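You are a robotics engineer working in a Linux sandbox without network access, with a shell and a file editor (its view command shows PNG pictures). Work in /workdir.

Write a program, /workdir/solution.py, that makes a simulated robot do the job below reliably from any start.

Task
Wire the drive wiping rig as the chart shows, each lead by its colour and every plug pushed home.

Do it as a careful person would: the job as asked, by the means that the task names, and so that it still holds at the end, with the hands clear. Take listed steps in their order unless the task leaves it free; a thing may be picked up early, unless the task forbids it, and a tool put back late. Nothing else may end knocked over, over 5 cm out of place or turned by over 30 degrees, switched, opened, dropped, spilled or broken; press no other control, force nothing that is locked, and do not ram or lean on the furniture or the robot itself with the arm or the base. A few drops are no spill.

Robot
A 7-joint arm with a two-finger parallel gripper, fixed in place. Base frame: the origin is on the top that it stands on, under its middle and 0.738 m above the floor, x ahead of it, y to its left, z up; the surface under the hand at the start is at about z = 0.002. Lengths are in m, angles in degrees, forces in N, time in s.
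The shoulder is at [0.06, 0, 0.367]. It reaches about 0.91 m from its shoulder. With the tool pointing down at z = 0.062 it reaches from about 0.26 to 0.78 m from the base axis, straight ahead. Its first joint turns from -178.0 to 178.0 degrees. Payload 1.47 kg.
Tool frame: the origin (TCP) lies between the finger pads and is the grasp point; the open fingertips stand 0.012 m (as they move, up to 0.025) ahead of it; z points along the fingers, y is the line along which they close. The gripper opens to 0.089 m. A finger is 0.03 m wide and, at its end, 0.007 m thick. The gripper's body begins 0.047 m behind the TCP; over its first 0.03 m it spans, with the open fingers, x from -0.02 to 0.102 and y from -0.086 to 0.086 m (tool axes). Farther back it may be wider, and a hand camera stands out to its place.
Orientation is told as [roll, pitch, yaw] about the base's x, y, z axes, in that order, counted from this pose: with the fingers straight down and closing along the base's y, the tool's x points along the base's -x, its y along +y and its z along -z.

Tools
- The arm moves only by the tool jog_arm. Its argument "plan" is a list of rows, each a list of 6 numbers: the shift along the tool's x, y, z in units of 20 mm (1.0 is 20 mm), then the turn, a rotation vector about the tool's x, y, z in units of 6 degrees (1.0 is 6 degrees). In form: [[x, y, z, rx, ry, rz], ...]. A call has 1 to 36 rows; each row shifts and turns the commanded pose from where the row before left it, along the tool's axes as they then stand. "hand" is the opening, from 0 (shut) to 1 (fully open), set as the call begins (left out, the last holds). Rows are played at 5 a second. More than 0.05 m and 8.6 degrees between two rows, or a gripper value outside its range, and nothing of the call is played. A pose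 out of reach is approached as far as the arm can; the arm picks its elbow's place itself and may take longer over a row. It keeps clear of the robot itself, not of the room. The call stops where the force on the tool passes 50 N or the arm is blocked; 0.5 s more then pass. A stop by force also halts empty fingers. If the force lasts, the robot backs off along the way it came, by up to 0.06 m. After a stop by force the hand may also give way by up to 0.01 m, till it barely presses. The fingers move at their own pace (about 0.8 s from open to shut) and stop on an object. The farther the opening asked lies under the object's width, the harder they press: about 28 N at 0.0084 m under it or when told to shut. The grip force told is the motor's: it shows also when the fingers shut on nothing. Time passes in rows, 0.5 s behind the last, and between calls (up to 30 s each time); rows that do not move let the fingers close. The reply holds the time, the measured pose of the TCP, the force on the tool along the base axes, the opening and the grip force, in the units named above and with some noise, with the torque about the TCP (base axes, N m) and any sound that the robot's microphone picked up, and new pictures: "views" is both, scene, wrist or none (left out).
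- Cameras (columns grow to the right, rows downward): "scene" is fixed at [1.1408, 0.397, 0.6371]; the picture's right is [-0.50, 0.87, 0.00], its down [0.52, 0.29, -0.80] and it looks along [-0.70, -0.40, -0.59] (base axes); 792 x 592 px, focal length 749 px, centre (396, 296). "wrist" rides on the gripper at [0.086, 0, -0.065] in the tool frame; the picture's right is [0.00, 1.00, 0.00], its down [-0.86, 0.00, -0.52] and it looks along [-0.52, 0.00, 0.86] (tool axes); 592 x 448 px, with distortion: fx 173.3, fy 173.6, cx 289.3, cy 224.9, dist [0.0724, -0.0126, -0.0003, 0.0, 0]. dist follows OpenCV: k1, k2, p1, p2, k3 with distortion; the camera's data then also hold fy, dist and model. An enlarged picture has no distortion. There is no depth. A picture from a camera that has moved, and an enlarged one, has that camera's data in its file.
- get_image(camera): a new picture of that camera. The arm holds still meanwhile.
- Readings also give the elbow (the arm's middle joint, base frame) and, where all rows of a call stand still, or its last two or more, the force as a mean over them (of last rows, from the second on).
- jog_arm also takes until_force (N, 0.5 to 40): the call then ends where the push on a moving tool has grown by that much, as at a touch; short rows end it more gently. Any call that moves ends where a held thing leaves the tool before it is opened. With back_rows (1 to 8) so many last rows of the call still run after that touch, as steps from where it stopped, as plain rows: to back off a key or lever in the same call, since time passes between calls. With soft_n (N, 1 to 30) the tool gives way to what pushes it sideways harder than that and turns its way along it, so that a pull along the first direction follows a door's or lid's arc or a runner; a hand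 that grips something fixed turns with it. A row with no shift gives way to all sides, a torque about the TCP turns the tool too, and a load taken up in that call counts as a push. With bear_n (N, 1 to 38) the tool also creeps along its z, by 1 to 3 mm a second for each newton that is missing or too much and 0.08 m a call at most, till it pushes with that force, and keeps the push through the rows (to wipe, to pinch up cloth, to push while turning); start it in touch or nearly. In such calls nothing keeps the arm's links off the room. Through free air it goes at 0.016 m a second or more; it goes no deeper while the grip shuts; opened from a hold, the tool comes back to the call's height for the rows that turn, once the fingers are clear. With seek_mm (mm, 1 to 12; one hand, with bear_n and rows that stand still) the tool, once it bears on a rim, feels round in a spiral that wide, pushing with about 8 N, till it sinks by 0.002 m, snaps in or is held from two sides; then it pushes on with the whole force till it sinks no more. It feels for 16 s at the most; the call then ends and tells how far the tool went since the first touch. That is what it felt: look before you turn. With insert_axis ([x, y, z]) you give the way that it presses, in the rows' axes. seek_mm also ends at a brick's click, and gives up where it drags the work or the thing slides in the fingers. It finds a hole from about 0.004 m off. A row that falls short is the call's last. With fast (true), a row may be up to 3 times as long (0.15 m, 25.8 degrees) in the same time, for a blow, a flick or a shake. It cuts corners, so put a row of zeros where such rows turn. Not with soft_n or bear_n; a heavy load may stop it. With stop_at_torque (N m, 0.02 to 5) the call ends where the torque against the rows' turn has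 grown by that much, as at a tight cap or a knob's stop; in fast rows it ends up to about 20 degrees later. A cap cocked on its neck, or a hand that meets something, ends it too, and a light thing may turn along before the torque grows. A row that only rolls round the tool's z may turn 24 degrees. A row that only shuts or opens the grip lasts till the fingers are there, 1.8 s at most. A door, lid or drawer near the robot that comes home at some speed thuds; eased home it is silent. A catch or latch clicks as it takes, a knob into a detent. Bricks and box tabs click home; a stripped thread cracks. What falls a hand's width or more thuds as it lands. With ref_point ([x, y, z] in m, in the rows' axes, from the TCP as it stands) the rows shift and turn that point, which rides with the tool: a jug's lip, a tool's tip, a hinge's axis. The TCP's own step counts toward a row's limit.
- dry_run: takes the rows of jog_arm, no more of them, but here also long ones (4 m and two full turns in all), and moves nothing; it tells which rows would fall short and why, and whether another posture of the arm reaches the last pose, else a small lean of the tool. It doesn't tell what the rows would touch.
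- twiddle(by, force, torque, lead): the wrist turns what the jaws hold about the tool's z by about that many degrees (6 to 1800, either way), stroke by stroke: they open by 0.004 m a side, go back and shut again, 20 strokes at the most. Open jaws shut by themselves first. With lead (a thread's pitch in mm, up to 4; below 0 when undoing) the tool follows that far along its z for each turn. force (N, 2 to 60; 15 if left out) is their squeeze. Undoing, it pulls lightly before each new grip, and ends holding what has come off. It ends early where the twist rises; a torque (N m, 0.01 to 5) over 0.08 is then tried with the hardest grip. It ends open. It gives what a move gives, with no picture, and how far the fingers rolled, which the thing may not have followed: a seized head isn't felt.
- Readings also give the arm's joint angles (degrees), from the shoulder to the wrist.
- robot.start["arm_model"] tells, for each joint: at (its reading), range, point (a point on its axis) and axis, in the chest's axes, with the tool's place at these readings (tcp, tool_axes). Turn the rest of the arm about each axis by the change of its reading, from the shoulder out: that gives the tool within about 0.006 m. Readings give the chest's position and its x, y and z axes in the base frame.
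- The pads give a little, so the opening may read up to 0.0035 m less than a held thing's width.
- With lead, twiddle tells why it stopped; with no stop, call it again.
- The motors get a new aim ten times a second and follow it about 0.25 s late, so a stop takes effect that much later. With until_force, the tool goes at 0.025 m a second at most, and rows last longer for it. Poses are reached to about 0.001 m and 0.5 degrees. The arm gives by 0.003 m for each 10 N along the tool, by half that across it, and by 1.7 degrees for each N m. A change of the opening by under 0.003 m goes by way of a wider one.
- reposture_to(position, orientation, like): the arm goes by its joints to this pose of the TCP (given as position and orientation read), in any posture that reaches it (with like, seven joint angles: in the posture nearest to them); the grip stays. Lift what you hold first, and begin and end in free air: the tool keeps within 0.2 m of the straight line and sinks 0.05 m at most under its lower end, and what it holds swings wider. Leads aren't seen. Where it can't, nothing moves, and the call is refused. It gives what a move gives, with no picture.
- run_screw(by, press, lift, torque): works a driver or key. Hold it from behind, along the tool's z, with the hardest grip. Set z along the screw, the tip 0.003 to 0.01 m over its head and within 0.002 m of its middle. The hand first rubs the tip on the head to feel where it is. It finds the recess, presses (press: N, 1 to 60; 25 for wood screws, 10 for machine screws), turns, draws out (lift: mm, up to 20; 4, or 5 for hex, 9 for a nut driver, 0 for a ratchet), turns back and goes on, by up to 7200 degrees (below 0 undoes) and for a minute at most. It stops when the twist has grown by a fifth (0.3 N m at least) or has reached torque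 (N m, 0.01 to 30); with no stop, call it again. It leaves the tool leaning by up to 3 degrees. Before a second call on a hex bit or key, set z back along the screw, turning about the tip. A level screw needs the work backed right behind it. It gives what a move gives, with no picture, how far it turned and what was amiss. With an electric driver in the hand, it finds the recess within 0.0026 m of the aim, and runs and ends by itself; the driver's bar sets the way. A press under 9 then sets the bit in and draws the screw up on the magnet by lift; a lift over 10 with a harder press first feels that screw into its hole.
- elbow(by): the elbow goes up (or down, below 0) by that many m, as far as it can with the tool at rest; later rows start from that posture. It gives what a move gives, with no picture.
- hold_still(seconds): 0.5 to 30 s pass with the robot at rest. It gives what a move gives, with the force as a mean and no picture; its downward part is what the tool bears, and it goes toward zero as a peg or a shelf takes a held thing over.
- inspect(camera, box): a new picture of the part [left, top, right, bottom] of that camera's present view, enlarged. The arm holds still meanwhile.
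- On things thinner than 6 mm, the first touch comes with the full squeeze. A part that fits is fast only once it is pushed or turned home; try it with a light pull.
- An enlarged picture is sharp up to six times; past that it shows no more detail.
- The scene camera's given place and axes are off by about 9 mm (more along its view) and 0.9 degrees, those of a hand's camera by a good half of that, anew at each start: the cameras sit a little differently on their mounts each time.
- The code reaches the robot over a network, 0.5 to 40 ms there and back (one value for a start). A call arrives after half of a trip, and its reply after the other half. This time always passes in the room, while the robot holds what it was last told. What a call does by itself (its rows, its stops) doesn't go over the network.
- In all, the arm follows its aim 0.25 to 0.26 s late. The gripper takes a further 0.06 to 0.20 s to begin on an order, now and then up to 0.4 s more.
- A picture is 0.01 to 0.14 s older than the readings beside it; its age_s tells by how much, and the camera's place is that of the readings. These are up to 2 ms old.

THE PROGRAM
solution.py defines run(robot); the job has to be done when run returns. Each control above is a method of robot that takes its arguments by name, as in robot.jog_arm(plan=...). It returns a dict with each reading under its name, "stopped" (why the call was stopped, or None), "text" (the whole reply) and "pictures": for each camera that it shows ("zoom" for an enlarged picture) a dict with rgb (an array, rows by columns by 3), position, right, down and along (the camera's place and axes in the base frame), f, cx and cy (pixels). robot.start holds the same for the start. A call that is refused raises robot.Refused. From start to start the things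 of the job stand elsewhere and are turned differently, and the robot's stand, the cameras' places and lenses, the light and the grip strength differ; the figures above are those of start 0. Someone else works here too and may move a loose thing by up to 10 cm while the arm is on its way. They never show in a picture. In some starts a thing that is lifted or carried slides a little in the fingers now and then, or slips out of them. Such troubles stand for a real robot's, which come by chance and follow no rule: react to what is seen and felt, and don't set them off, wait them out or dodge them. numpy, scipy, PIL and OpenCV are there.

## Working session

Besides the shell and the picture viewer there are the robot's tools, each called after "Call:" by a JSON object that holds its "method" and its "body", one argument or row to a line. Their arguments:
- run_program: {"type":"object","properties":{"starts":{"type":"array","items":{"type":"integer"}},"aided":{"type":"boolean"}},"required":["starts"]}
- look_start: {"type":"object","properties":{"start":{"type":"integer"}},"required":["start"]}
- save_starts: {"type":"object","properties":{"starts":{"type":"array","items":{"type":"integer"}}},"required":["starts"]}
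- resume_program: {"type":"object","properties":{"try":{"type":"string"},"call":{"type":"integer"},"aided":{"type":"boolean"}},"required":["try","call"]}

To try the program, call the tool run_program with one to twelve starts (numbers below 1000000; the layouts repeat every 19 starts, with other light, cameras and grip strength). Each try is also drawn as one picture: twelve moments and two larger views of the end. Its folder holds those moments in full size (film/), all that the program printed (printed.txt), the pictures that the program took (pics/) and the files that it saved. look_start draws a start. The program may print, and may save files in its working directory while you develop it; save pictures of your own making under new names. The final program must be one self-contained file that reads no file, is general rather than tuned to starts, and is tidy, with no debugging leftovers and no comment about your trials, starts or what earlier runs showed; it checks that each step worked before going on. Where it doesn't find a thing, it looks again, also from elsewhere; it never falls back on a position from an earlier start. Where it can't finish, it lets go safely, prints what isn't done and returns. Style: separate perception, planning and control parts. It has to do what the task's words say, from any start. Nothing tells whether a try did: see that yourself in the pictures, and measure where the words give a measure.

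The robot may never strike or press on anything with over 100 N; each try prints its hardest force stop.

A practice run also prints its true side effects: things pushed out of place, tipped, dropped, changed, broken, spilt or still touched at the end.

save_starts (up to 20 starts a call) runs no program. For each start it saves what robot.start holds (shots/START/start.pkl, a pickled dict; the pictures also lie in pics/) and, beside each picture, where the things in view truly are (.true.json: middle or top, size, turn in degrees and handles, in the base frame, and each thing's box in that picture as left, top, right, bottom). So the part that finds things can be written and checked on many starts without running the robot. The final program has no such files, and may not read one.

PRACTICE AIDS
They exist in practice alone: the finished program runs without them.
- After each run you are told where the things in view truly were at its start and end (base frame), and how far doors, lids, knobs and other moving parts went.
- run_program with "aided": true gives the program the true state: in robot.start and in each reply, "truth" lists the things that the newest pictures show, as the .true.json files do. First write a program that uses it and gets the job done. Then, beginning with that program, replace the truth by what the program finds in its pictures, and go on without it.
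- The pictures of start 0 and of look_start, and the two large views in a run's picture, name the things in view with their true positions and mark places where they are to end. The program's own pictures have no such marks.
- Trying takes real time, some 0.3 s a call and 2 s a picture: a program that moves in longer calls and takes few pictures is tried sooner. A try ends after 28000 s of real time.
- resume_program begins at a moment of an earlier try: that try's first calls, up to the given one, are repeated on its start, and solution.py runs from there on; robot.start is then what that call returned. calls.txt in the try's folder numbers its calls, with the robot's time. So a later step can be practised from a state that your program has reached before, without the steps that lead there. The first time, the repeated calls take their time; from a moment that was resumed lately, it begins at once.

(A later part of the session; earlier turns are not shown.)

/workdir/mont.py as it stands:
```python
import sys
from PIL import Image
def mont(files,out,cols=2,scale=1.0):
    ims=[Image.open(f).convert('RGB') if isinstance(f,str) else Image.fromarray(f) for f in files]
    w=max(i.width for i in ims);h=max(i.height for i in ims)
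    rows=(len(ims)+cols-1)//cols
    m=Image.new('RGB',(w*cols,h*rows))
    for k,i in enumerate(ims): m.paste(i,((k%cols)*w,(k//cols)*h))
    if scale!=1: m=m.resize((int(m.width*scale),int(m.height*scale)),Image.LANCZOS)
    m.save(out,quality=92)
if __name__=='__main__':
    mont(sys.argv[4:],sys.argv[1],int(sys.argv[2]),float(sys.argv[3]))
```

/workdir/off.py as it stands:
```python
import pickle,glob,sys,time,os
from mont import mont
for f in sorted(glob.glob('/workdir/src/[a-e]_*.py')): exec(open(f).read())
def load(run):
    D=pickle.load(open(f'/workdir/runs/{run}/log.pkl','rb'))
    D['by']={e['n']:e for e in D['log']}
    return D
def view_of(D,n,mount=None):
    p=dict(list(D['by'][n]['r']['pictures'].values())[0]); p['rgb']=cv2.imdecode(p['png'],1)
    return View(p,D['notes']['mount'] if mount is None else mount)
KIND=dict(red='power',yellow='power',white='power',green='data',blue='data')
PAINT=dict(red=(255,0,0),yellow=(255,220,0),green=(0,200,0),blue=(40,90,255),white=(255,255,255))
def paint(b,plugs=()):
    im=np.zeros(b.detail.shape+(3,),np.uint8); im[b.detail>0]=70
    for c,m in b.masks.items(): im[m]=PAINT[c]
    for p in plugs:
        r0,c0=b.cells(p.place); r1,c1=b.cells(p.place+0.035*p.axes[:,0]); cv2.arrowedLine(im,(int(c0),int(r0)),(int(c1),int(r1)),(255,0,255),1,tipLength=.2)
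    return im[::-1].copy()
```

Call:
{"method": "run_program", "body": {
  "starts": [0,1,3,10],
  "aided": true
}}

```text
start 0: the program ran to its end; ended at 403 s after 277 calls; force stops 0; side effects: none; picture: runs/008_start0/film.png
truly, at the start (base frame, m): green data lead middle [0.698, 0.131, 0.005]; green lead plug middle [0.798, 0.043, 0.01], turned -148.0 degrees; green lead plug middle [0.733, 0.003, 0.01], turned -148.0 degrees; yellow power lead middle [0.742, 0.07, 0.012]; yellow lead plug middle [0.715, -0.057, 0.01], turned 152.0 degrees; yellow lead plug middle [0.648, -0.022, 0.01], turned 152.0 degrees; red power lead middle [0.564, 0.11, 0.005]; red lead plug middle [0.56, -0.023, 0.01], turned 162.0 degrees; red lead plug middle [0.487, 0.001, 0.01], turned 162.0 degrees; blue data lead middle [0.324, 0.115, 0.005]; blue lead plug middle [0.411, 0.014, 0.01], turned -156.0 degrees; blue lead plug middle [0.341, -0.017, 0.01], turned -156.0 degrees; white power lead middle [0.305, 0.156, 0.005]; white lead plug middle [0.29, 0.024, 0.01], turned 157.0 degrees; white lead plug middle [0.22, 0.054, 0.01], turned 157.0 degrees; wiring chart middle [0.513, -0.372, 0.135], turned -179.0 degrees
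truly, at the end (base frame, m): green data lead middle [0.627, 0.018, 0.02]; green lead plug middle [0.702, -0.101, 0.039], turned -175.0 degrees; green lead plug middle [0.63, -0.1, 0.038], turned -169.0 degrees; yellow power lead middle [0.427, 0.086, 0.008]; yellow lead plug middle [0.586, 0.057, 0.01], turned -98.0 degrees; yellow lead plug middle [0.509, 0.07, 0.01], turned -98.0 degrees; red power lead middle [0.482, 0.011, 0.019]; red lead plug middle [0.556, -0.101, 0.038], turned -177.0 degrees; red lead plug middle [0.497, -0.102, 0.038], turned -180.0 degrees; blue data lead middle [0.466, 0.012, 0.021]; blue lead plug middle [0.595, -0.101, 0.038], turned -179.0 degrees; blue lead plug middle [0.351, -0.101, 0.038], turned 179.0 degrees; white power lead middle [0.293, 0.055, 0.012]; white lead plug middle [0.303, -0.026, 0.01], turned 162.0 degrees; white lead plug middle [0.306, -0.1, 0.037], turned -177.0 degrees

start 1: the program ran to its end; ended at 401 s after 262 calls; force stops 0; side effects: none; picture: runs/008_start1/film.png
truly, at the start (base frame, m): green data lead middle [0.573, -0.549, 0.005]; green lead plug middle [0.525, -0.673, 0.009], turned 142.0 degrees; green lead plug middle [0.464, -0.626, 0.01], turned 142.0 degrees; yellow power lead middle [0.51, -0.323, 0.005]; yellow lead plug middle [0.456, -0.445, 0.01], turned 140.0 degrees; yellow lead plug middle [0.398, -0.396, 0.01], turned 140.0 degrees; red power lead middle [0.461, -0.228, 0.005]; red lead plug middle [0.378, -0.332, 0.01], turned 125.0 degrees; red lead plug middle [0.334, -0.269, 0.01], turned 125.0 degrees; blue data lead middle [0.332, -0.099, 0.007]; blue lead plug middle [0.305, -0.227, 0.01], turned 150.0 degrees; blue lead plug middle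 [0.239, -0.189, 0.01], turned 150.0 degrees; white power lead middle [0.418, -0.054, -0.002]; white lead plug middle [0.333, -0.156, 0.01], turned 124.0 degrees; white lead plug middle [0.291, -0.093, 0.01], turned 124.0 degrees
truly, at the end (base frame, m): green data lead middle [0.428, -0.37, 0.024]; green lead plug middle [0.426, -0.497, 0.038], turned 137.0 degrees; green lead plug middle [0.376, -0.448, 0.039], turned 135.0 degrees; yellow power lead middle [0.429, -0.353, 0.027]; yellow lead plug middle [0.456, -0.529, 0.038], turned 135.0 degrees; yellow lead plug middle [0.253, -0.325, 0.039], turned 134.0 degrees; red power lead middle [0.385, -0.279, 0.018]; red lead plug middle [0.324, -0.393, 0.038], turned 135.0 degrees; red lead plug middle [0.28, -0.352, 0.038], turned 135.0 degrees; blue data lead middle [0.335, -0.247, 0.021]; blue lead plug middle [0.349, -0.42, 0.037], turned 139.0 degrees; blue lead plug middle [0.177, -0.249, 0.038], turned 134.0 degrees; white power lead middle [0.295, -0.212, 0.019]; white lead plug middle [0.226, -0.298, 0.037], turned 135.0 degrees; white lead plug middle [0.145, -0.218, 0.038], turned 135.0 degrees; parts box lid flap middle [0.044, 0.03, 0.002], turned to 0.0 degrees (shut 90.0, open 0.0)
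truly, parts that move: parts box lid flap turns from 90 (shut) to 0 (open) degrees: 0 at the start, 0 to 0 on the way, 0 at the end

start 3: the program crashed; ended at 293 s after 195 calls; force stops 0; side effects: none; picture: runs/008_start3/film.png
truly, at the start (base frame, m): green data lead middle [0.783, 0.113, 0.005]; green lead plug middle [0.831, -0.011, 0.01], turned -176.0 degrees; green lead plug middle [0.755, -0.016, 0.01], turned -176.0 degrees; yellow power lead middle [0.665, 0.144, 0.005]; yellow lead plug middle [0.668, 0.011, 0.01], turned 165.0 degrees; yellow lead plug middle [0.595, 0.031, 0.01], turned 165.0 degrees; red power lead middle [0.451, 0.165, 0.005]; red lead plug middle [0.546, 0.072, 0.01], turned -151.0 degrees; red lead plug middle [0.48, 0.035, 0.01], turned -151.0 degrees; blue data lead middle [0.324, 0.109, 0.005]; blue lead plug middle [0.352, -0.021, 0.01], turned 176.0 degrees; blue lead plug middle [0.276, -0.016, 0.01], turned 174.0 degrees; white power lead middle [0.274, 0.183, 0.006]; white lead plug middle [0.265, 0.052, 0.01], turned 156.0 degrees; white lead plug middle [0.193, 0.076, 0.01], turned 160.0 degrees; wiring chart middle [0.467, -0.325, 0.135], turned 178.0 degrees
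truly, at the end (base frame, m): green data lead middle [0.615, 0.076, 0.022]; green lead plug middle [0.654, -0.048, 0.038], turned 179.0 degrees; green lead plug middle [0.583, -0.051, 0.039], turned 180.0 degrees; yellow power lead middle [0.665, 0.144, 0.005]; yellow lead plug middle [0.668, 0.011, 0.01], turned 165.0 degrees; yellow lead plug middle [0.595, 0.031, 0.01], turned 165.0 degrees; red power lead middle [0.486, 0.074, 0.018]; red lead plug middle [0.507, -0.052, 0.038], turned -180.0 degrees; red lead plug middle [0.447, -0.052, 0.038], turned -180.0 degrees; blue data lead middle [0.423, 0.062, 0.022]; blue lead plug middle [0.545, -0.051, 0.038], turned -180.0 degrees; blue lead plug middle [0.301, -0.051, 0.039], turned 179.0 degrees; white power lead middle [0.285, 0.105, 0.013]; white lead plug middle [0.275, 0.029, 0.01], turned 139.0 degrees; white lead plug middle [0.257, -0.052, 0.038], turned -180.0 degrees; black thumb nut middle [0.911, 0.132, 0.01], turned 180.0 degrees
Traceback (most recent call last):
  File "solution.py", line 1228, in run
    _run(spy)
    ~~~~^^^^^
  File "solution.py", line 1175, in run
    job.wire_all()
    ~~~~~~~~~~~~^^
  File "solution.py", line 1153, in wire_all
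    bench = self.survey()
  File "solution.py", line 1001, in survey
    self.travel(arm.camera_at(rig.point(s, d, 0.3), tool_axes(rig.heading)), step=0.048, gap=0.03)
    ~~~~~~~~~~~^^^^^^^^^^^^^^^^^^^^^^^^^^^^^^^^^^^^^^^^^^^^^^^^^^^^^^^^^^^^^^^^^^^^^^^^^^^^^^^^^^^
  File "solution.py", line 951, in travel
    raise Setback("the hand was stopped on its way")
<run_path>.Setback: the hand was stopped on its way

start 10: the program ran to its end; ended at 386 s after 285 calls; force stops 0; side effects: none; picture: runs/008_start10/film.png
truly, at the start (base frame, m): green data lead middle [0.673, 0.206, 0.005]; green lead plug middle [0.752, 0.095, 0.01], turned -159.0 degrees; green lead plug middle [0.691, 0.083, 0.01], turned -150.0 degrees; yellow power lead middle [0.61, 0.12, 0.006]; yellow lead plug middle [0.684, 0.011, 0.01], turned -161.0 degrees; yellow lead plug middle [0.611, -0.014, 0.01], turned -163.0 degrees; red power lead middle [0.45, 0.108, 0.009]; red lead plug middle [0.55, 0.025, 0.01], turned -146.0 degrees; red lead plug middle [0.488, -0.018, 0.01], turned -146.0 degrees; blue data lead middle [0.426, 0.187, 0.005]; blue lead plug middle [0.416, 0.054, 0.01], turned 159.0 degrees; blue lead plug middle [0.346, 0.081, 0.01], turned 160.0 degrees; white power lead middle [0.3, 0.128, 0.005]; white lead plug middle [0.315, -0.004, 0.01], turned 172.0 degrees; white lead plug middle [0.24, 0.01, 0.01], turned 169.0 degrees
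truly, at the end (base frame, m): green data lead middle [0.674, 0.075, 0.039]; green lead plug middle [0.703, -0.051, 0.038], turned 179.0 degrees; green lead plug middle [0.686, 0.007, 0.012], turned -24.0 degrees; yellow power lead middle [0.603, 0.054, 0.029]; yellow lead plug middle [0.747, -0.051, 0.039], turned -180.0 degrees; yellow lead plug middle [0.459, -0.051, 0.039], turned -180.0 degrees; red power lead middle [0.524, 0.072, 0.019]; red lead plug middle [0.557, -0.051, 0.038], turned -180.0 degrees; red lead plug middle [0.497, -0.051, 0.038], turned -180.0 degrees; blue data lead middle [0.475, 0.062, 0.021]; blue lead plug middle [0.595, -0.05, 0.037], turned -178.0 degrees; blue lead plug middle [0.352, -0.051, 0.038], turned 178.0 degrees; white power lead middle [0.359, 0.074, 0.018]; white lead plug middle [0.421, -0.051, 0.037], turned -180.0 degrees; white lead plug middle [0.307, -0.052, 0.038], turned -180.0 degrees; parts box lid flap middle [0.06, 0.052, 0.002], turned to 0.0 degrees (shut 90.0, open 0.0)
truly, parts that move: parts box lid flap turns from 90 (shut) to 0 (open) degrees: 0 at the start, 0 to 0 on the way, 0 at the end
```

```bash
cd /workdir && grep -v '^  #' runs/008_start0/out.txt | cut -c1-170
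```

```text
row score 0.5816013
cal 10 [ 525.2 -104.3   -3.    38.2] [-0.  -1.1  1.4  1.1 -4.5 -9.4  0.6] 0.04
cal 15 [ 524.7 -111.7   -4.    37.8] [-0.2  1.   7.8 -2.4 -5.4 -9.   1.9] 0.05
cal 19 [ 525.9 -112.6   -0.7   37.9] [ -0.1   1.7   8.9  -1.1  -1.6 -10.4   0.7] 0.08
cal 23 [ 526.6 -113.2    1.5   39. ] [  0.6   2.5   8.6  -2.   -0.7 -11.8   2. ] 0.15
cal 27 [ 527.3 -112.7    1.9   38.2] [  1.1   1.5   9.2  -2.3  -0.4 -12.2  -0.3] 0.21
cal 29 [ 527.3 -112.7    1.8   38.2] [  0.9   1.5   9.6  -2.4   0.5 -11.7  -2.2] 0.24
['white', 'blue', 'white', 'yellow', 'red', 'red', 'blue', 'green', 'green', 'yellow']
STEP red 4 [-37. 118.  10.] phi -14.0
sight red [489.3   6.1  11. ] h-108 pitch-0.0 a1.00 | err [-0.5  0.6  1. ] h252.0 tilt90
sight red [489.1   5.8  10.3] h-108 pitch-0.3 a1.00 | err [-0.2  0.6  0.3] h252.0 tilt90
grip True True
expected red [496.3 -73.   37.5] h-90 pitch0.1 a0.00 | err [-0.   0.3  1.5] h270.0 tilt93
held red [496.8 -72.6  36.7] h-90 pitch2.1 a0.95 | err [-0.4  0.8  0.9] h270.0 tilt93
pushed red [497.  -97.   39.2] h-90 pitch-2.4 a-0.23
STEP red 5 [33. 92. 10.] phi -18.0
sight red [561.6 -17.8  10.8] h-108 pitch-0.0 a1.00 | err [-0.4 -0.1  0.8] h252.0 tilt90
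sight red [561.5 -18.1  10.1] h-108 pitch0.1 a1.00 | err [-0.1 -0.1  0.1] h252.0 tilt90
grip True True
expected red [558.  -73.9  38.4] h-90 pitch-0.2 a0.00 | err [-0.1  0.   0.4] h-90.0 tilt89
held red [558.3 -74.9  37.3] h-90 pitch1.0 a0.94 | err [ 0.9  0.3 -0.7] h-90.0 tilt89
pushed red [556.7 -97.5  38.6] h-89 pitch-1.7 a-0.79
STEP green 7 [205. 117.  10.] phi 30.0
sight green [731.1   6.6  10.4] h-58 pitch0.0 a1.00 | err [0.5 0.4 0.4] h-58.0 tilt90
sight green [731.3   6.2   9.2] h-58 pitch1.6 a1.00 | err [ 0.9  0.3 -0.6] h-58.0 tilt90
grip True True
expected green [632.9 -74.   39.8] h-90 pitch-0.1 a0.00 | err [ 0.5 -0.  -0.2] h-90.0 tilt88
held green [633.1 -74.9  38.4] h-90 pitch0.7 a0.97 | err [ 1.4  0.1 -1.5] h-90.0 tilt88
pushed green [633.2 -97.6  38.6] h-90 pitch-3.6 a-1.07
STEP green 8 [269. 158.  10.] phi 34.0
sight green [795.4  47.1  10.3] h-58 pitch0.1 a1.00 | err [-0.4  0.   0.3] h-58.0 tilt90
sight green [795.8  46.5   9.1] h-58 pitch1.7 a1.00 | err [ 0.4 -0.  -0.8] h-58.0 tilt90
grip True True
expected green [703.7 -73.9  39.2] h-90 pitch-0.1 a0.00 | err [ 0.4 -0.3 -0.8] h-90.0 tilt88
held green [703.8 -75.9  38.4] h-90 pitch1.3 a0.97 | err [ 2.4 -0.2 -1.5] h-90.0 tilt88
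pushed green [703.2 -98.5  39.1] h-90 pitch-4.1 a-2.10
STEP white 0 [-308.  170.   10.] phi -26.0
sight white [222.1  58.2  10.2] h-113 pitch-0.1 a1.00 | err [0.3 0.3 0.2] h247.0 tilt90
sight white [222.1  58.1  10.1] h-113 pitch-0.5 a1.00 | err [0.4 0.3 0. ] h247.0 tilt90
grip True True
expected white [307.7 -77.3  39. ] h-90 pitch0.2 a0.00 | err [ 0.3 -0.3  0. ] h270.0 tilt91
held white [308.1 -76.8  38.7] h-90 pitch2.1 a0.88 | err [-0.2  0.  -0.1] h270.0 tilt91
pushed white [306.9 -97.   38.9] h-89 pitch-1.8 a0.17
STEP blue 1 [-188.   99.   10.] phi 22.0
sight blue [339.4 -12.2  11. ] h-66 pitch-0.0 a1.00 | err [-0.5  0.4  1. ] h-66.0 tilt90
sight blue [339.6 -12.7   9.8] h-66 pitch0.8 a1.00 | err [ 0.   0.4 -0.1] h-66.0 tilt90
grip True True
expected blue [351.6 -74.3  36. ] h-90 pitch0.2 a0.00 | err [-0.2 -0.4  0. ] h-90.0 tilt90
held blue [351.9 -75.3  35.2] h-90 pitch1.4 a0.90 | err [ 0.8 -0.1 -0.7] h-90.0 tilt90
pushed blue [350.7 -96.6  38.1] h-90 pitch-2.2 a0.46
STEP blue 6 [-118.  130.   10.] phi 22.0
sight blue [409.7  18.3  11. ] h-69 pitch-0.0 a1.00 | err [-1.   0.7  1. ] h-69.0 tilt90
sight blue [409.7  18.1  10.5] h-69 pitch-0.3 a1.00 | err [-0.7  0.6  0.5] h-69.0 tilt90
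grip True True
expected blue [595.6 -74.9  38.1] h-90 pitch-0.1 a0.00 | err [-0.6 -0.3  2. ] h-90.0 tilt94
held blue [595.9 -74.7  37. ] h-90 pitch2.5 a0.92 | err [-0.8 -0.   1.2] h-90.0 tilt94
pushed blue [595.  -96.4  39.4] h-90 pitch-3.0 a0.20
STEP white 2 [-214.   42.   10.] phi -10.0
tow [-204.   93.   27.] [-9. 49.  0.]
STEP white 2 [-224.   89.   10.] phi -18.0
tow [-248.  122.   27.] [25. 43.  0.]
STEP yellow 3 [102.  73.  10.] phi 6.0
sight yellow [629.8 -36.7  11.7] h-82 pitch-0.0 a0.81 | err [-1.3  0.7  1.7] h-82.0 tilt90
tow [140. 248.  27.] [-200.    0.    0.]
STEP yellow 3 [ 45. 117.  10.] phi 14.0
sight yellow [572.1   4.7  10.9] h-81 pitch0.1 a0.80 | err [ 0.4  0.8 -0.1] h-80.0 tilt90
tow [-46. 256.  27.] [-141.  -51.    0.]
STEP yellow 3 [ 54. 169.  10.] phi 78.0
sight yellow [581.   57.8  10.9] h-8 pitch0.0 a0.85 | err [-0.1  0.1  0.9] h-8.0 tilt90
tow [-70. 216.  27.] [-40.  69.   0.]
Setback: the yellow cable does not lie free where it was seen.
STEP yellow 9 [ 54. 169.  10.] phi 78.0
sight yellow [580.5  57.8  10.9] h-8 pitch-0.1 a0.85 | err [-0.5  0.1  0.8] h-8.0 tilt90
tow [-60. 213.  27.] [-14.  79.   0.]
Setback: the yellow cable does not lie free where it was seen.
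STEP yellow 3 [ 54. 169.  10.] phi 78.0
sight yellow [580.9  58.1  11.1] h-8 pitch0.0 a0.85 | err [-0.2  0.4  1.1] h-8.0 tilt90
tow [-60. 213.  27.] [-14.  79.   0.]
Setback: the yellow cable does not lie free where it was seen.
STEP yellow 9 [ 54. 168.  10.] phi 78.0
sight yellow [580.7  57.8  11.1] h-8 pitch-0.0 a0.85 | err [-0.3  0.   1.1] h-8.0 tilt90
tow [-70. 216.  27.] [-40.  69.   0.]
Setback: the yellow cable does not lie free where it was seen.
STEP yellow 9 [ 54. 170.  10.] phi 78.0
sight yellow [580.8  57.9  10.7] h-8 pitch0.0 a0.85 | err [-0.3  0.2  0.7] h-8.0 tilt90
tow [-70. 216.  27.] [-40.  69.   0.]
Setback: the yellow cable does not lie free where it was seen.
STEP yellow 9 [ 54. 170.  10.] phi 78.0
sight yellow [580.8  57.7  11. ] h-8 pitch0.1 a0.85 | err [-0.3 -0.   1. ] h-8.0 tilt90
tow [-71. 216.  27.] [-40.  69.   0.]
Setback: the yellow cable does not lie free where it was seen.
STEP yellow 9 [ 54. 169.  10.] phi 78.0
sight yellow [580.8  58.   11. ] h-8 pitch0.0 a0.85 | err [-0.3  0.3  1. ] h-8.0 tilt90
tow [-70. 216.  27.] [-40.  69.   0.]
Setback: the yellow cable does not lie free where it was seen.
RESULT [0, 1, 4, 5, 6, 7, 8] {'red': 0, 'yellow': 9, 'green': 0, 'blue': 0, 'white': 2}
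real time 592
```

View /workdir/runs/008_start1/film.png

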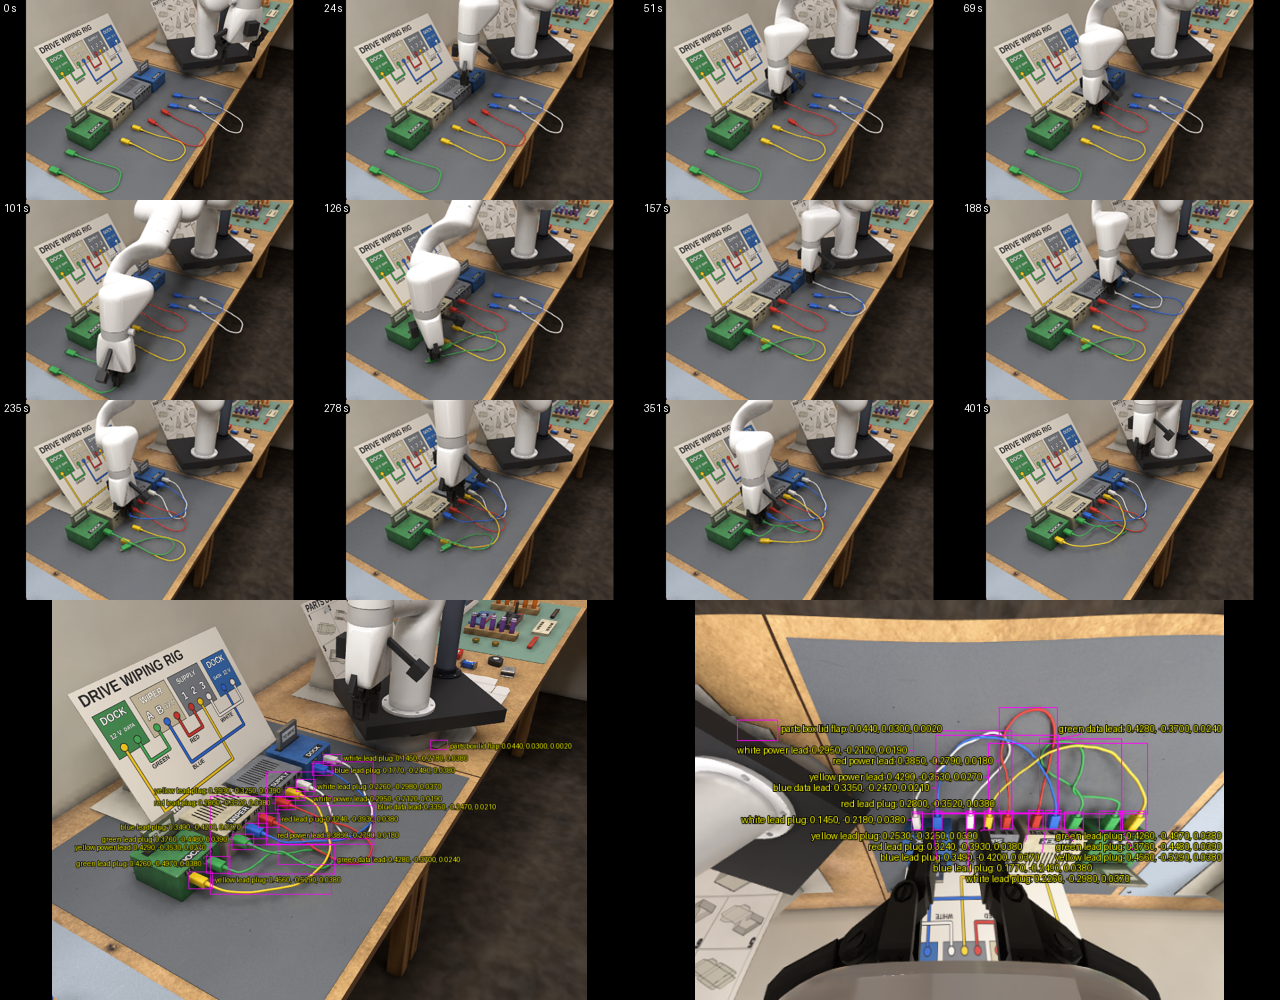

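```bash
cd /workdir && ls runs/008_start0/ && python3 mont.py v/m.jpg 3 0.55 $(ls runs/008_start0/map_*.png | head -15)
```

```text
calls.txt
film
film.png
log.pkl
map_020.png
map_041.png
map_060.png
map_078.png
map_096.png
map_115.png
map_134.png
map_151.png
map_165.png
map_179.png
map_195.png
map_211.png
map_221.png
map_231.png
map_241.png
map_251.png
map_261.png
map_271.png
out.txt
pics
printed.txt
solution.py
```

View /workdir/v/m.jpg

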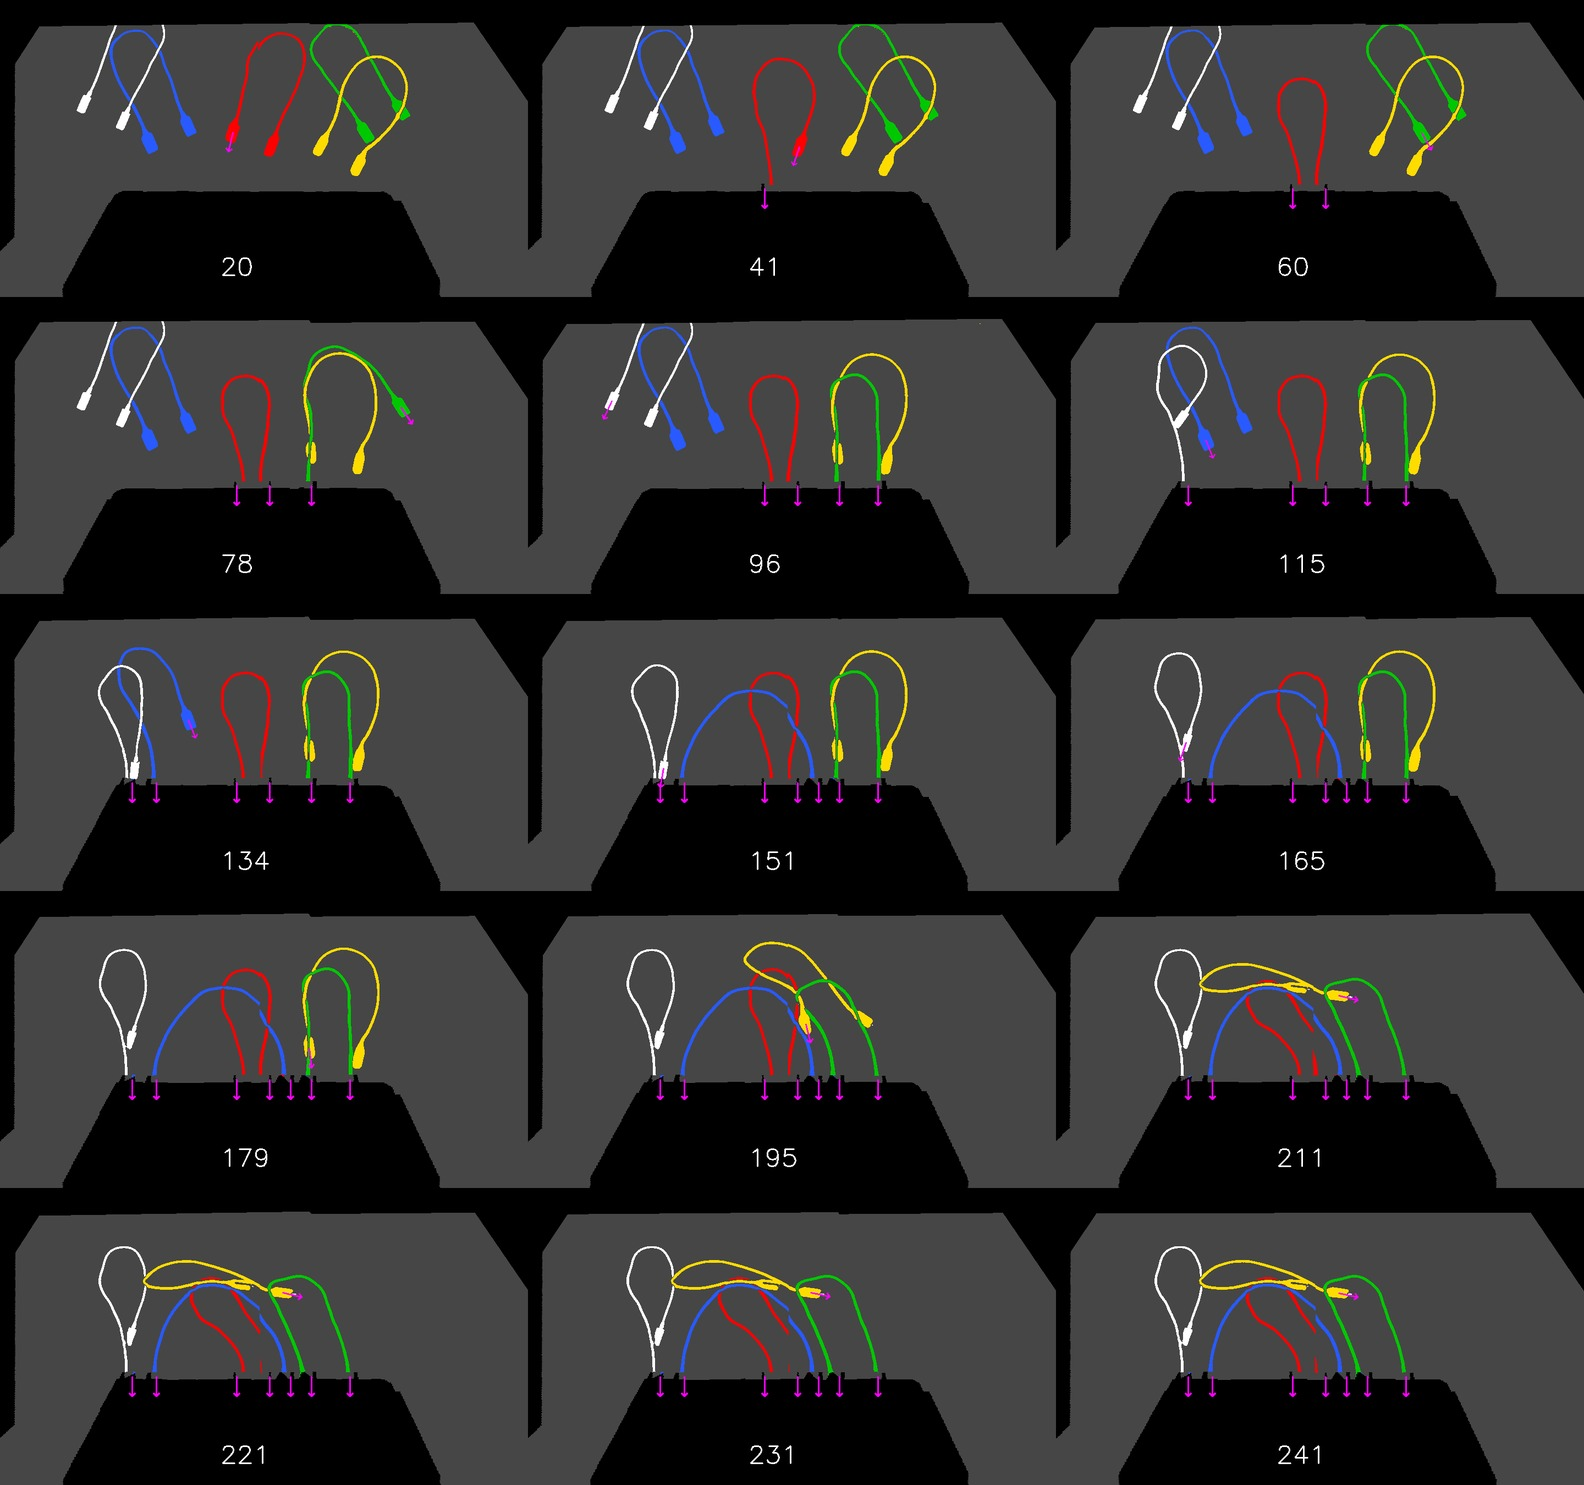

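```bash
cd /workdir && cat > brief.sh <<'EOF'
#!/bin/bash
# brief.sh run : steps only
grep -v '^  #' runs/$1/out.txt | grep -v '^sight\|^expected\|^held\|^cal\|^row\|^\[' | cut -c1-150
EOF
chmod +x brief.sh; ./brief.sh 008_start10; ./brief.sh 008_start3 | head -40; python3 mont.py v/m.jpg 4 0.42 $(ls runs/008_start10/map_*.png | head -16)
```

```text
STEP red 5 [20. 92. 10.] phi 34.0
grip True True
pushed red [556.8 -47.   38.6] h-90 pitch-2.2 a-0.61
STEP red 4 [-41.  45.  10.] phi 30.0
grip True True
pushed red [496.9 -46.9  39. ] h-90 pitch-2.8 a-0.50
STEP green 8 [224. 162.  10.] phi 22.0
grip True True
pushed green [703.1 -46.7  39.7] h-90 pitch-2.8 a-0.30
STEP white 0 [-289.   74.   10.] phi -14.0
grip True True
pushed white [307.2 -46.2  39.1] h-90 pitch-2.5 a0.24
STEP blue 1 [-179.  147.   10.] phi -18.0
grip True True
pushed blue [350.9 -46.3  39.6] h-90 pitch-3.2 a0.15
STEP blue 6 [-109.  120.   10.] phi -18.0
grip True True
pushed blue [595.  -47.9  38.4] h-90 pitch-3.5 a-1.50
STEP yellow 3 [82. 51. 10.] phi 14.0
tow [ 35. 234.  27.] [61. 51.  0.]
STEP yellow 9 [140.  95.  10.] phi 6.0
grip True True
pushed yellow [746.8 -45.6  40.1] h-90 pitch-3.2 a0.79
STEP yellow 3 [72. 91. 10.] phi -22.0
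grip True True
pushed yellow [459.1 -47.9  38.7] h-90 pitch-2.1 a-1.53
STEP green 7 [159.  70.  10.] phi -26.0
Setback: no way to get hold of the green lead.
STEP green 7 [159.  70.  10.] phi -26.0
Setback: no way to get hold of the green lead.
STEP white 2 [-212.   60.   10.] phi -10.0
tow [-234.   96.   27.] [25. 43.  0.]
Setback: the white cable does not lie free where it was seen.
STEP green 7 [159.  70.  10.] phi -26.0
Setback: no way to get hold of the green lead.
STEP white 2 [-212.   60.   10.] phi -10.0
tow [-204.  101.   27.] [-9. 49.  0.]
STEP white 2 [-218.  108.   10.] phi -14.0
tow [-205.  157.   27.] [-9. 49.  0.]
STEP white 2 [-188.  134.   10.] phi 10.0
grip True True
pushed white [420.9 -44.3  39.9] h-90 pitch-3.8 a2.13
STEP green 7 [159.  70.  10.] phi -26.0
Setback: no way to get hold of the green lead.
STEP green 7 [160.  70.  10.] phi -26.0
Setback: no way to get hold of the green lead.
STEP green 7 [160.  70.  10.] phi -26.0
Setback: no way to get hold of the green lead.
STEP green 7 [160.  70.  10.] phi -26.0
Setback: no way to get hold of the green lead.
RESULT [0, 1, 2, 3, 4, 5, 6, 8, 9] {'red': 0, 'yellow': 1, 'green': 7, 'blue': 0, 'white': 3}
real time 574
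STEP red 5 [ 67. 140.   9.] phi 30.0
grip True True
pushed red [506.7 -46.2  38. ] h-90 pitch-1.7 a0.37
STEP red 4 [  0. 102.   9.] phi 30.0
grip True True
pushed red [446.7 -44.8  39.6] h-90 pitch-1.8 a1.72
STEP green 7 [278.  49.   9.] phi 6.0
grip True True
pushed green [583.1 -47.1  38.4] h-90 pitch-3.2 a-0.55
STEP green 8 [351.  52.   9.] phi 38.0
grip False True
STEP green 8 [263.  68.   9.] phi 26.0
grip True True
pushed green [653.2 -45.2  38.8] h-91 pitch-6.8 a1.34
STEP white 0 [-283.  142.    9.] phi -22.0
tow [-253.  228.   29.] [103. -38.   0.]
STEP blue 1 [-203.   47.    9.] phi -10.0
grip True True
pushed blue [300.7 -47.2  38.4] h-89 pitch-2.2 a-0.67
STEP blue 6 [-126.   43.    9.] phi -2.0
grip True True
pushed blue [544.8 -46.3  38.9] h-90 pitch-1.5 a0.20
STEP white 0 [-224.  133.    9.] phi -34.0
tow [-169.  221.   27.] [-9. 49.  0.]
STEP white 0 [-221.  179.    9.] phi -26.0
grip True True
pushed white [256.8 -47.   38.8] h-90 pitch-3.3 a-0.49
Traceback (most recent call last):
  File "solution.py", line 1228, in run
    _run(spy)
    ~~~~^^^^^
  File "solution.py", line 1175, in run
    job.wire_all()
    ~~~~~~~~~~~~^^
  File "solution.py", line 1153, in wire_all
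    bench = self.survey()
  File "solution.py", line 1001, in survey
    self.travel(arm.camera_at(rig.point(s, d, 0.3), tool_axes(rig.heading)), step=0.048, gap=0.03)
    ~~~~~~~~~~~^^^^^^^^^^^^^^^^^^^^^^^^^^^^^^^^^^^^^^^^^^^^^^^^^^^^^^^^^^^^^^^^^^^^^^^^^^^^^^^^^^^
  File "solution.py", line 951, in travel
```

View /workdir/v/m.jpg

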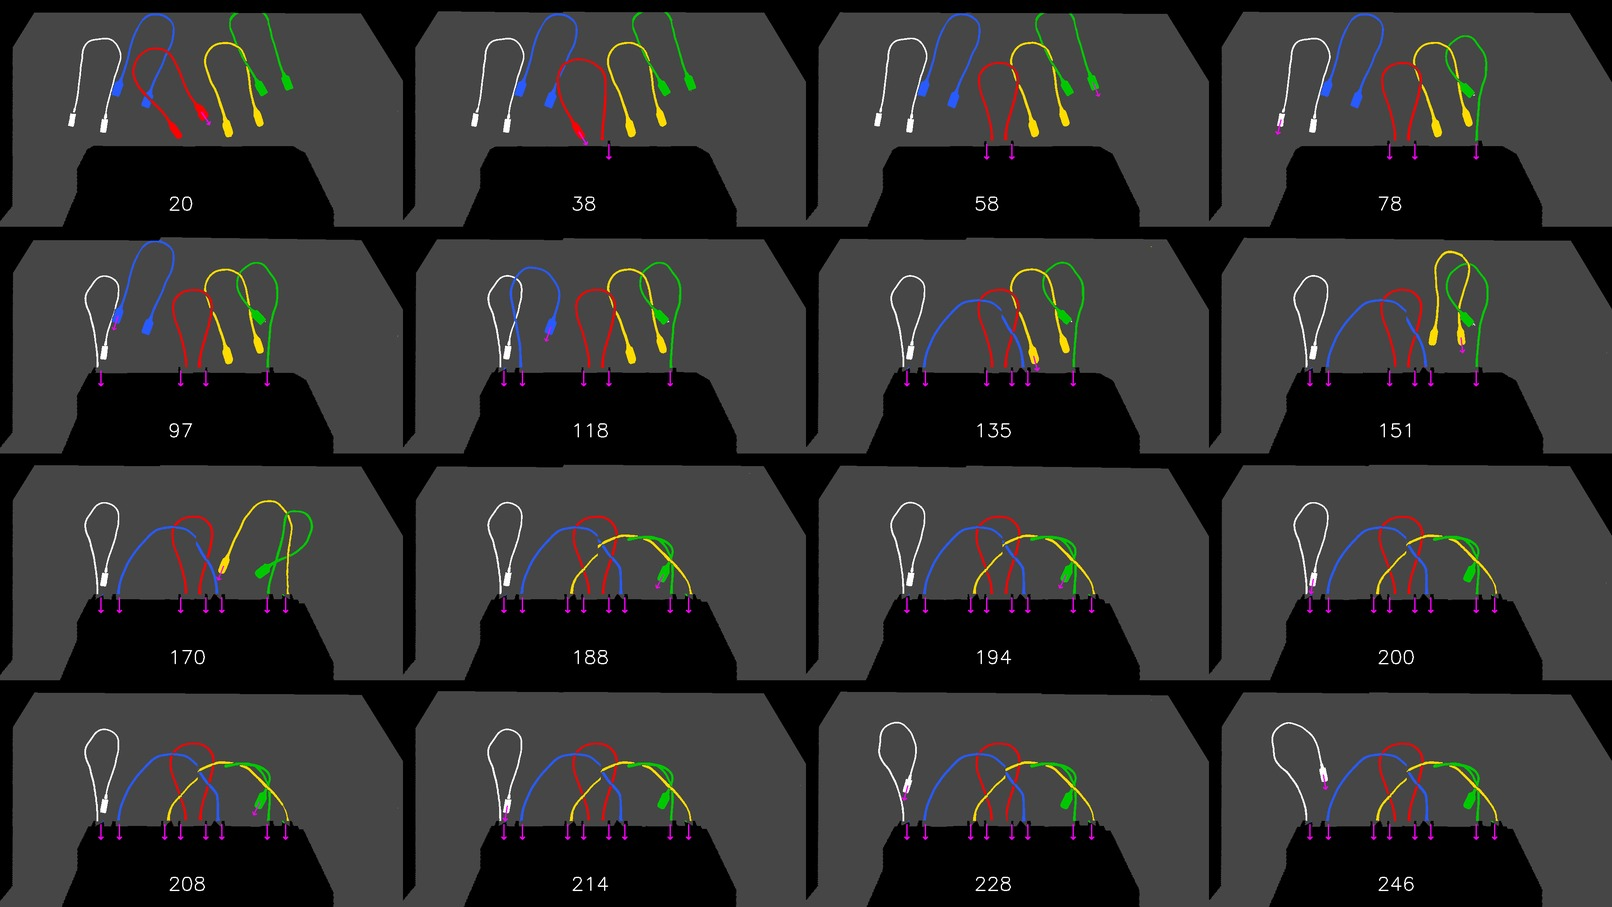

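```bash
cd /workdir && nproc; grep '^  #' runs/008_start3/out.txt | tail -22 | cut -c1-260; grep '^  #' runs/008_start3/out.txt | grep survey | grep -o 'j-\?[0-9]*,-\?[0-9]*' | tr '\n' ' '; echo; ./brief.sh 008_start1 | grep -v '^pushed\|^grip True True'
```

```text
2
  #174 let_go/tow t262 p[299.9 207.5  94.7] o[0.0, 0.1, -122.0] F[-0.7  0.4 -0.2] g16.8 j37,-5 
  #175 travel/survey t264 p[338.6  69.5 235. ] o[0.2, 0.1, -89.8] F[0.1 0.2 0.6] g29.7 j18,-86 
  #176 survey/wire_all inspect 
  #177 travel/survey t267 p[636.5  69.8 231.2] o[-0.1, 0.0, -89.8] F[ 0.4  0.6 -0.1] g29.7 j19,-77 
  #178 survey/wire_all inspect 
  #179 travel/close_in t271 p[257.7 124.9 106.3] o[0.3, 0.0, -116.1] F[ 0.  -0.7 -0.4] g24.8 j30,-45 
  #180 close_in/wire inspect 
  #181 close_in/wire t273 p[260.5 119.3  51.9] o[-0.3, 0.1, -114.2] F[0.6 0.5 1.5] g24.8 j-9,-9 
  #182 close_in/wire inspect 
  #183 settle/grasp t274 p[260.8 120.5  46.8] o[-0.3, 0.1, -114.3] F[0.8 0.  0. ] g24.8 j-12,-8 
  #184 settle/grasp t275 p[259.2 121.   47.9] o[0.1, -0.1, -114.2] F[-0.2  0.1 -0.1] g24.8 j-14,-8 
  #185 grasp/wire t276 p[257.6 120.1  28.1] o[0.1, -0.1, -114.2] F[ 0.1  0.5 -0.1] g24.8 j-20,-8 
  #186 grasp/wire t278 p[257.6 120.1  28. ] o[0.1, -0.1, -114.2] F[0.  0.1 0.1] g14.8 j-20,-8 
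  #187 travel/insert t282 p[257.4 -21.1  56.5] o[-0.1, -1.3, -90.0] F[-0.9 -0.3 -0.3] g15.5 j-33,10 
  #188 sight_held/insert inspect 
  #189 settle/insert t282 p[257.3 -31.   55.1] o[-0.1, -1.4, -90.0] F[-0.1  0.7  0. ] g15.5 j-32,8 
  #190 push_home/insert t286 p[256.9 -45.6  56.8] o[-0.2, 1.8, -89.5] F[0.7 7.6 1.5] g14.8 j-29,0 {'stopped': 'stopped in row 3: it sank and bears again, or is held from two sides; ', 'the tool went since the first touch': [-0.0002, -0.0083, 0.0009], 'heard': 
  #191 let_go/insert t287 p[256.9 -45.6  56.7] o[-0.2, 1.8, -89.5] F[-0.  -0.1 -0. ] g22.7 j-29,0 
  #192 let_go/insert t288 p[257.4 -45.   96. ] o[0.0, 1.9, -89.5] F[-0.4  0.3 -0.9] g22.7 j-55,25 
  #193 travel/survey t290 p[335.5  70.2 234.4] o[-0.1, -0.2, -89.9] F[1.1 0.8 0.4] g30.0 j-95,73 
  #194 survey/wire_all inspect 
  #195 travel/survey t293 p[619.9  72.6 235.5] o[0.1, -0.1, -89.8] F[-0.5  0.2  0.1] g30.0 j-60,84 {'out of reach, approached as far as the arm can': 'row 8 (row 8: joint 6 at its end (1 is at the shoulder); short by 0.01'}
j-5,-73 j-9,-86 j-6,-86 j-5,-74 j-9,-71 j-13,-87 j-11,-87 j-8,-72 j-3,-84 j1,-77 j-3,-84 j1,-77 j11,-82 j8,-81 j13,-84 j11,-79 j14,-78 j15,-84 j18,-86 j19,-77 j-95,73 j-60,84 
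STEP red 4 [-49. 112.  10.] phi -10.0
STEP red 5 [24. 97. 10.] phi -14.0
STEP green 8 [372. -43.  10.] phi 10.0
tow [304. 158.  29.] [-125.  217.    0.]
STEP green 8 [246.  87.  10.] phi 54.0
STEP white 0 [-205.  207.   10.] phi -14.0
STEP white 2 [-130.  191.   10.] phi -10.0
STEP blue 1 [-176.  101.   10.] phi 18.0
STEP blue 6 [-98. 131.  10.] phi 18.0
STEP yellow 3 [83. 67. 10.] phi 2.0
STEP green 7 [182.  93.  10.] phi 66.0
tow [126. 116.  27.] [103.  38.   0.]
Setback: the green cable does not lie free where it was seen.
STEP green 7 [182.  93.  10.] phi 66.0
tow [117. 119.  27.] [110.   0.   0.]
STEP green 7 [242. 158.  10.] phi 90.0
grip False True
STEP green 7 [232. 149.  10.] phi 78.0
STEP yellow 9 [159.  72.  10.] phi 30.0
tow [140. 107.  27.] [47. 17.  0.]
STEP yellow 9 [187. 129.  10.] phi 58.0
RESULT [0, 1, 2, 3, 4, 5, 6, 7, 8, 9] {'red': 0, 'yellow': 1, 'green': 4, 'blue': 0, 'white': 0}
real time 631
```

```bash
cd /workdir && cat > t7.py <<'EOF'
from off import *
D=load(sys.argv[1])
for n in range(int(sys.argv[2]),int(sys.argv[3])+1):
    e=D['by'].get(n)
    if e and 'joint angles' in e['r']: print(n,e['who'],e['r']['position'],e['r']['joint angles'],e['r']['elbow'])
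EOF
python3 t7.py 008_start3 170 195; python3 -c "
import pickle
s=pickle.load(open('/workdir/shots/3/start.pkl','rb'))
print(s['arm_model'])"; for r in 008_start0 008_start1 008_start10; do grep '^  #' runs/$r/out.txt | grep survey | grep -o 'j-\?[0-9]*,-\?[0-9]*' | tr '\n' ' '; echo; done
```

```text
170 tow/wire [0.308, 0.1584, 0.0282] [20.5, 22.6, 0.5, 157.2, -50.3, 0.2, 13.3] [0.2119, 0.0544, 0.6158]
171 tow/wire [0.3088, 0.1597, 0.0361] [16.5, 20.6, 4.9, 157.9, -48.0, 2.3, 11.2] [0.2049, 0.0472, 0.6206]
172 tow/wire [0.2989, 0.2095, 0.038] [21.2, 21.7, 10.2, 154.6, -43.4, 5.4, 16.0] [0.2009, 0.0635, 0.6211]
173 let_go/tow [0.299, 0.2095, 0.038] [21.2, 21.7, 10.2, 154.6, -43.4, 5.4, 16.0] [0.2009, 0.0635, 0.6211]
174 let_go/tow [0.2999, 0.2075, 0.0947] [-0.2, 7.2, 37.1, 159.6, -16.6, 15.2, -5.3] [0.1388, 0.0302, 0.6535]
175 travel/survey [0.3386, 0.0695, 0.235] [-3.7, -31.0, 18.5, 160.4, 12.4, 49.7, -86.0] [-0.0448, 0.0247, 0.6448]
177 travel/survey [0.6365, 0.0698, 0.2312] [-8.8, 27.7, 18.6, 97.4, -10.2, 56.6, -76.7] [0.2399, -0.0119, 0.6051]
179 travel/close_in [0.2577, 0.1249, 0.1063] [10.1, -11.9, 30.0, 175.7, 21.6, 15.5, -45.2] [0.0394, 0.0211, 0.6639]
181 close_in/wire [0.2605, 0.1193, 0.0519] [28.4, 11.4, -9.1, 171.6, -37.7, -3.4, -8.7] [0.1567, 0.0427, 0.6435]
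183 settle/grasp [0.2608, 0.1205, 0.0468] [31.9, 13.3, -12.0, 171.0, -37.4, -5.0, -8.3] [0.1652, 0.0531, 0.6415]
184 settle/grasp [0.2592, 0.121, 0.0479] [35.1, 12.9, -14.2, 171.4, -36.8, -4.9, -7.8] [0.1606, 0.0571, 0.6436]
185 grasp/wire [0.2576, 0.1201, 0.0281] [42.1, 20.8, -19.5, 170.1, -34.3, -11.8, -8.3] [0.1843, 0.0877, 0.6241]
186 grasp/wire [0.2576, 0.1201, 0.028] [42.1, 20.8, -19.6, 170.1, -34.3, -11.8, -8.4] [0.1843, 0.0877, 0.6241]
187 travel/insert [0.2574, -0.0211, 0.0565] [11.7, 16.7, -33.4, 160.9, -120.3, -9.1, 10.1] [0.1908, -0.0022, 0.6369]
189 settle/insert [0.2573, -0.031, 0.0551] [7.4, 16.9, -31.8, 160.6, -120.7, -8.7, 7.9] [0.1894, -0.014, 0.6319]
190 push_home/insert [0.2569, -0.0456, 0.0568] [-2.9, 17.9, -28.9, 159.2, -121.2, -11.7, 0.5] [0.193, -0.0327, 0.6338]
191 let_go/insert [0.2569, -0.0456, 0.0567] [-3.0, 17.9, -28.8, 159.2, -121.2, -11.7, 0.5] [0.193, -0.0327, 0.6338]
192 let_go/insert [0.2574, -0.045, 0.096] [27.1, 14.2, -54.7, 156.3, -140.2, -20.9, 24.6] [0.1699, 0.0099, 0.6421]
193 travel/survey [0.3355, 0.0702, 0.2344] [96.0, 20.7, -94.7, 133.9, -153.3, -51.1, 73.4] [0.1017, 0.1026, 0.6453]
195 travel/survey [0.6199, 0.0726, 0.2355] [16.0, 73.8, -60.2, 25.5, -123.5, -92.6, 83.9] [0.3498, 0.0359, 0.4233]
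{'at': [-3.09, 5.81, -17.46, 121.31, 2.23, 53.14, 158.16], 'range': [[-175.0, 175.0], [-116.0, 118.0], [-175.0, 175.0], [-3.0, 181.0], [-175.0, 175.0], [-95.0, 178.0], [-175.0, 175.0]], 'point': [[0.06, 0.0, 0.0], [0.06, 0.0, 0.0], [0.0896, -0.0016, 0.2915], [0.1385, -0.02, 0.2865], [0.4373, -0.1361, 0.1431], [0.4373, -0.1361, 0.1431], [0.508, -0.1643, 0.0462]], 'axis': [[0.0, 0.0, 1.0], [0.0539, 0.9985, 0.0], [0.1011, -0.0055, 0.9949], [0.3494, 0.9365, -0.0304], [0.7434, -0.2967, -0.5995], [0.3713, 0.9285, 0.0008], [0.0008, 0.0005, -1.0]], 'slides': [False, False, False, False, False, False, False], 'tcp': [0.5081, -0.1642, -0.1036], 'tool_axes': [[-1.0, -0.0008, -0.0008], [-0.0008, 1.0, 0.0005], [0.0008, 0.0005, -1.0]]}
j-8,-84 j-10,-92 j-3,-86 j-3,-89 j0,-88 j1,-88 j-1,-89 j0,-86 j3,-87 j4,-88 j-61,-54 j-121,-65 j-54,-61 j-129,-68 j-129,-68 j-53,-62 j-57,-57 j-127,-67 j-60,-56 j-124,-66 j-64,-51 j-117,-63 j-65,-48 j-114,-62 j-65,-49 j-115,-62 j-65,-49 j-116,-63 j-64,-49 j-116,-62 j-64,-49 j-117,-63 j-64,-50 j-117,-63 j-64,-50 j-117,-63 
j-4,-83 j-7,-90 j3,-87 j3,-86 j7,-85 j9,-89 j10,-84 j11,-90 j2,-86 j2,-86 j45,-109 j48,-68 j126,-53 j60,-62 j123,-49 j63,-62 j62,-62 j123,-50 j124,-50 j61,-62 j61,-62 j124,-50 j61,-62 j123,-50 j59,-63 j124,-51 j60,-63 j123,-50 j62,-62 j123,-50 j60,-63 j125,-51 
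j-4,-76 j-8,-87 j-6,-86 j-6,-76 j-5,-76 j-6,-86 j-4,-86 j-4,-77 j-60,-48 j-126,-62 j-54,-54 j-48,-102 j-44,-101 j-50,-56 j-46,-102 j-51,-55 j-42,-100 j-47,-58 j-44,-60 j-42,-100 j-41,-99 j-46,-58 j-46,-59 j-43,-100 j-46,-58 j-45,-101 j-45,-101 j-50,-57 j-52,-56 j-48,-102 j-125,-102 j-132,-64 j-53,-55 j-49,-103 j-49,-103 j-124,-103 j-125,-103 j-130,-64 j-130,-64 j-53,-54 
```

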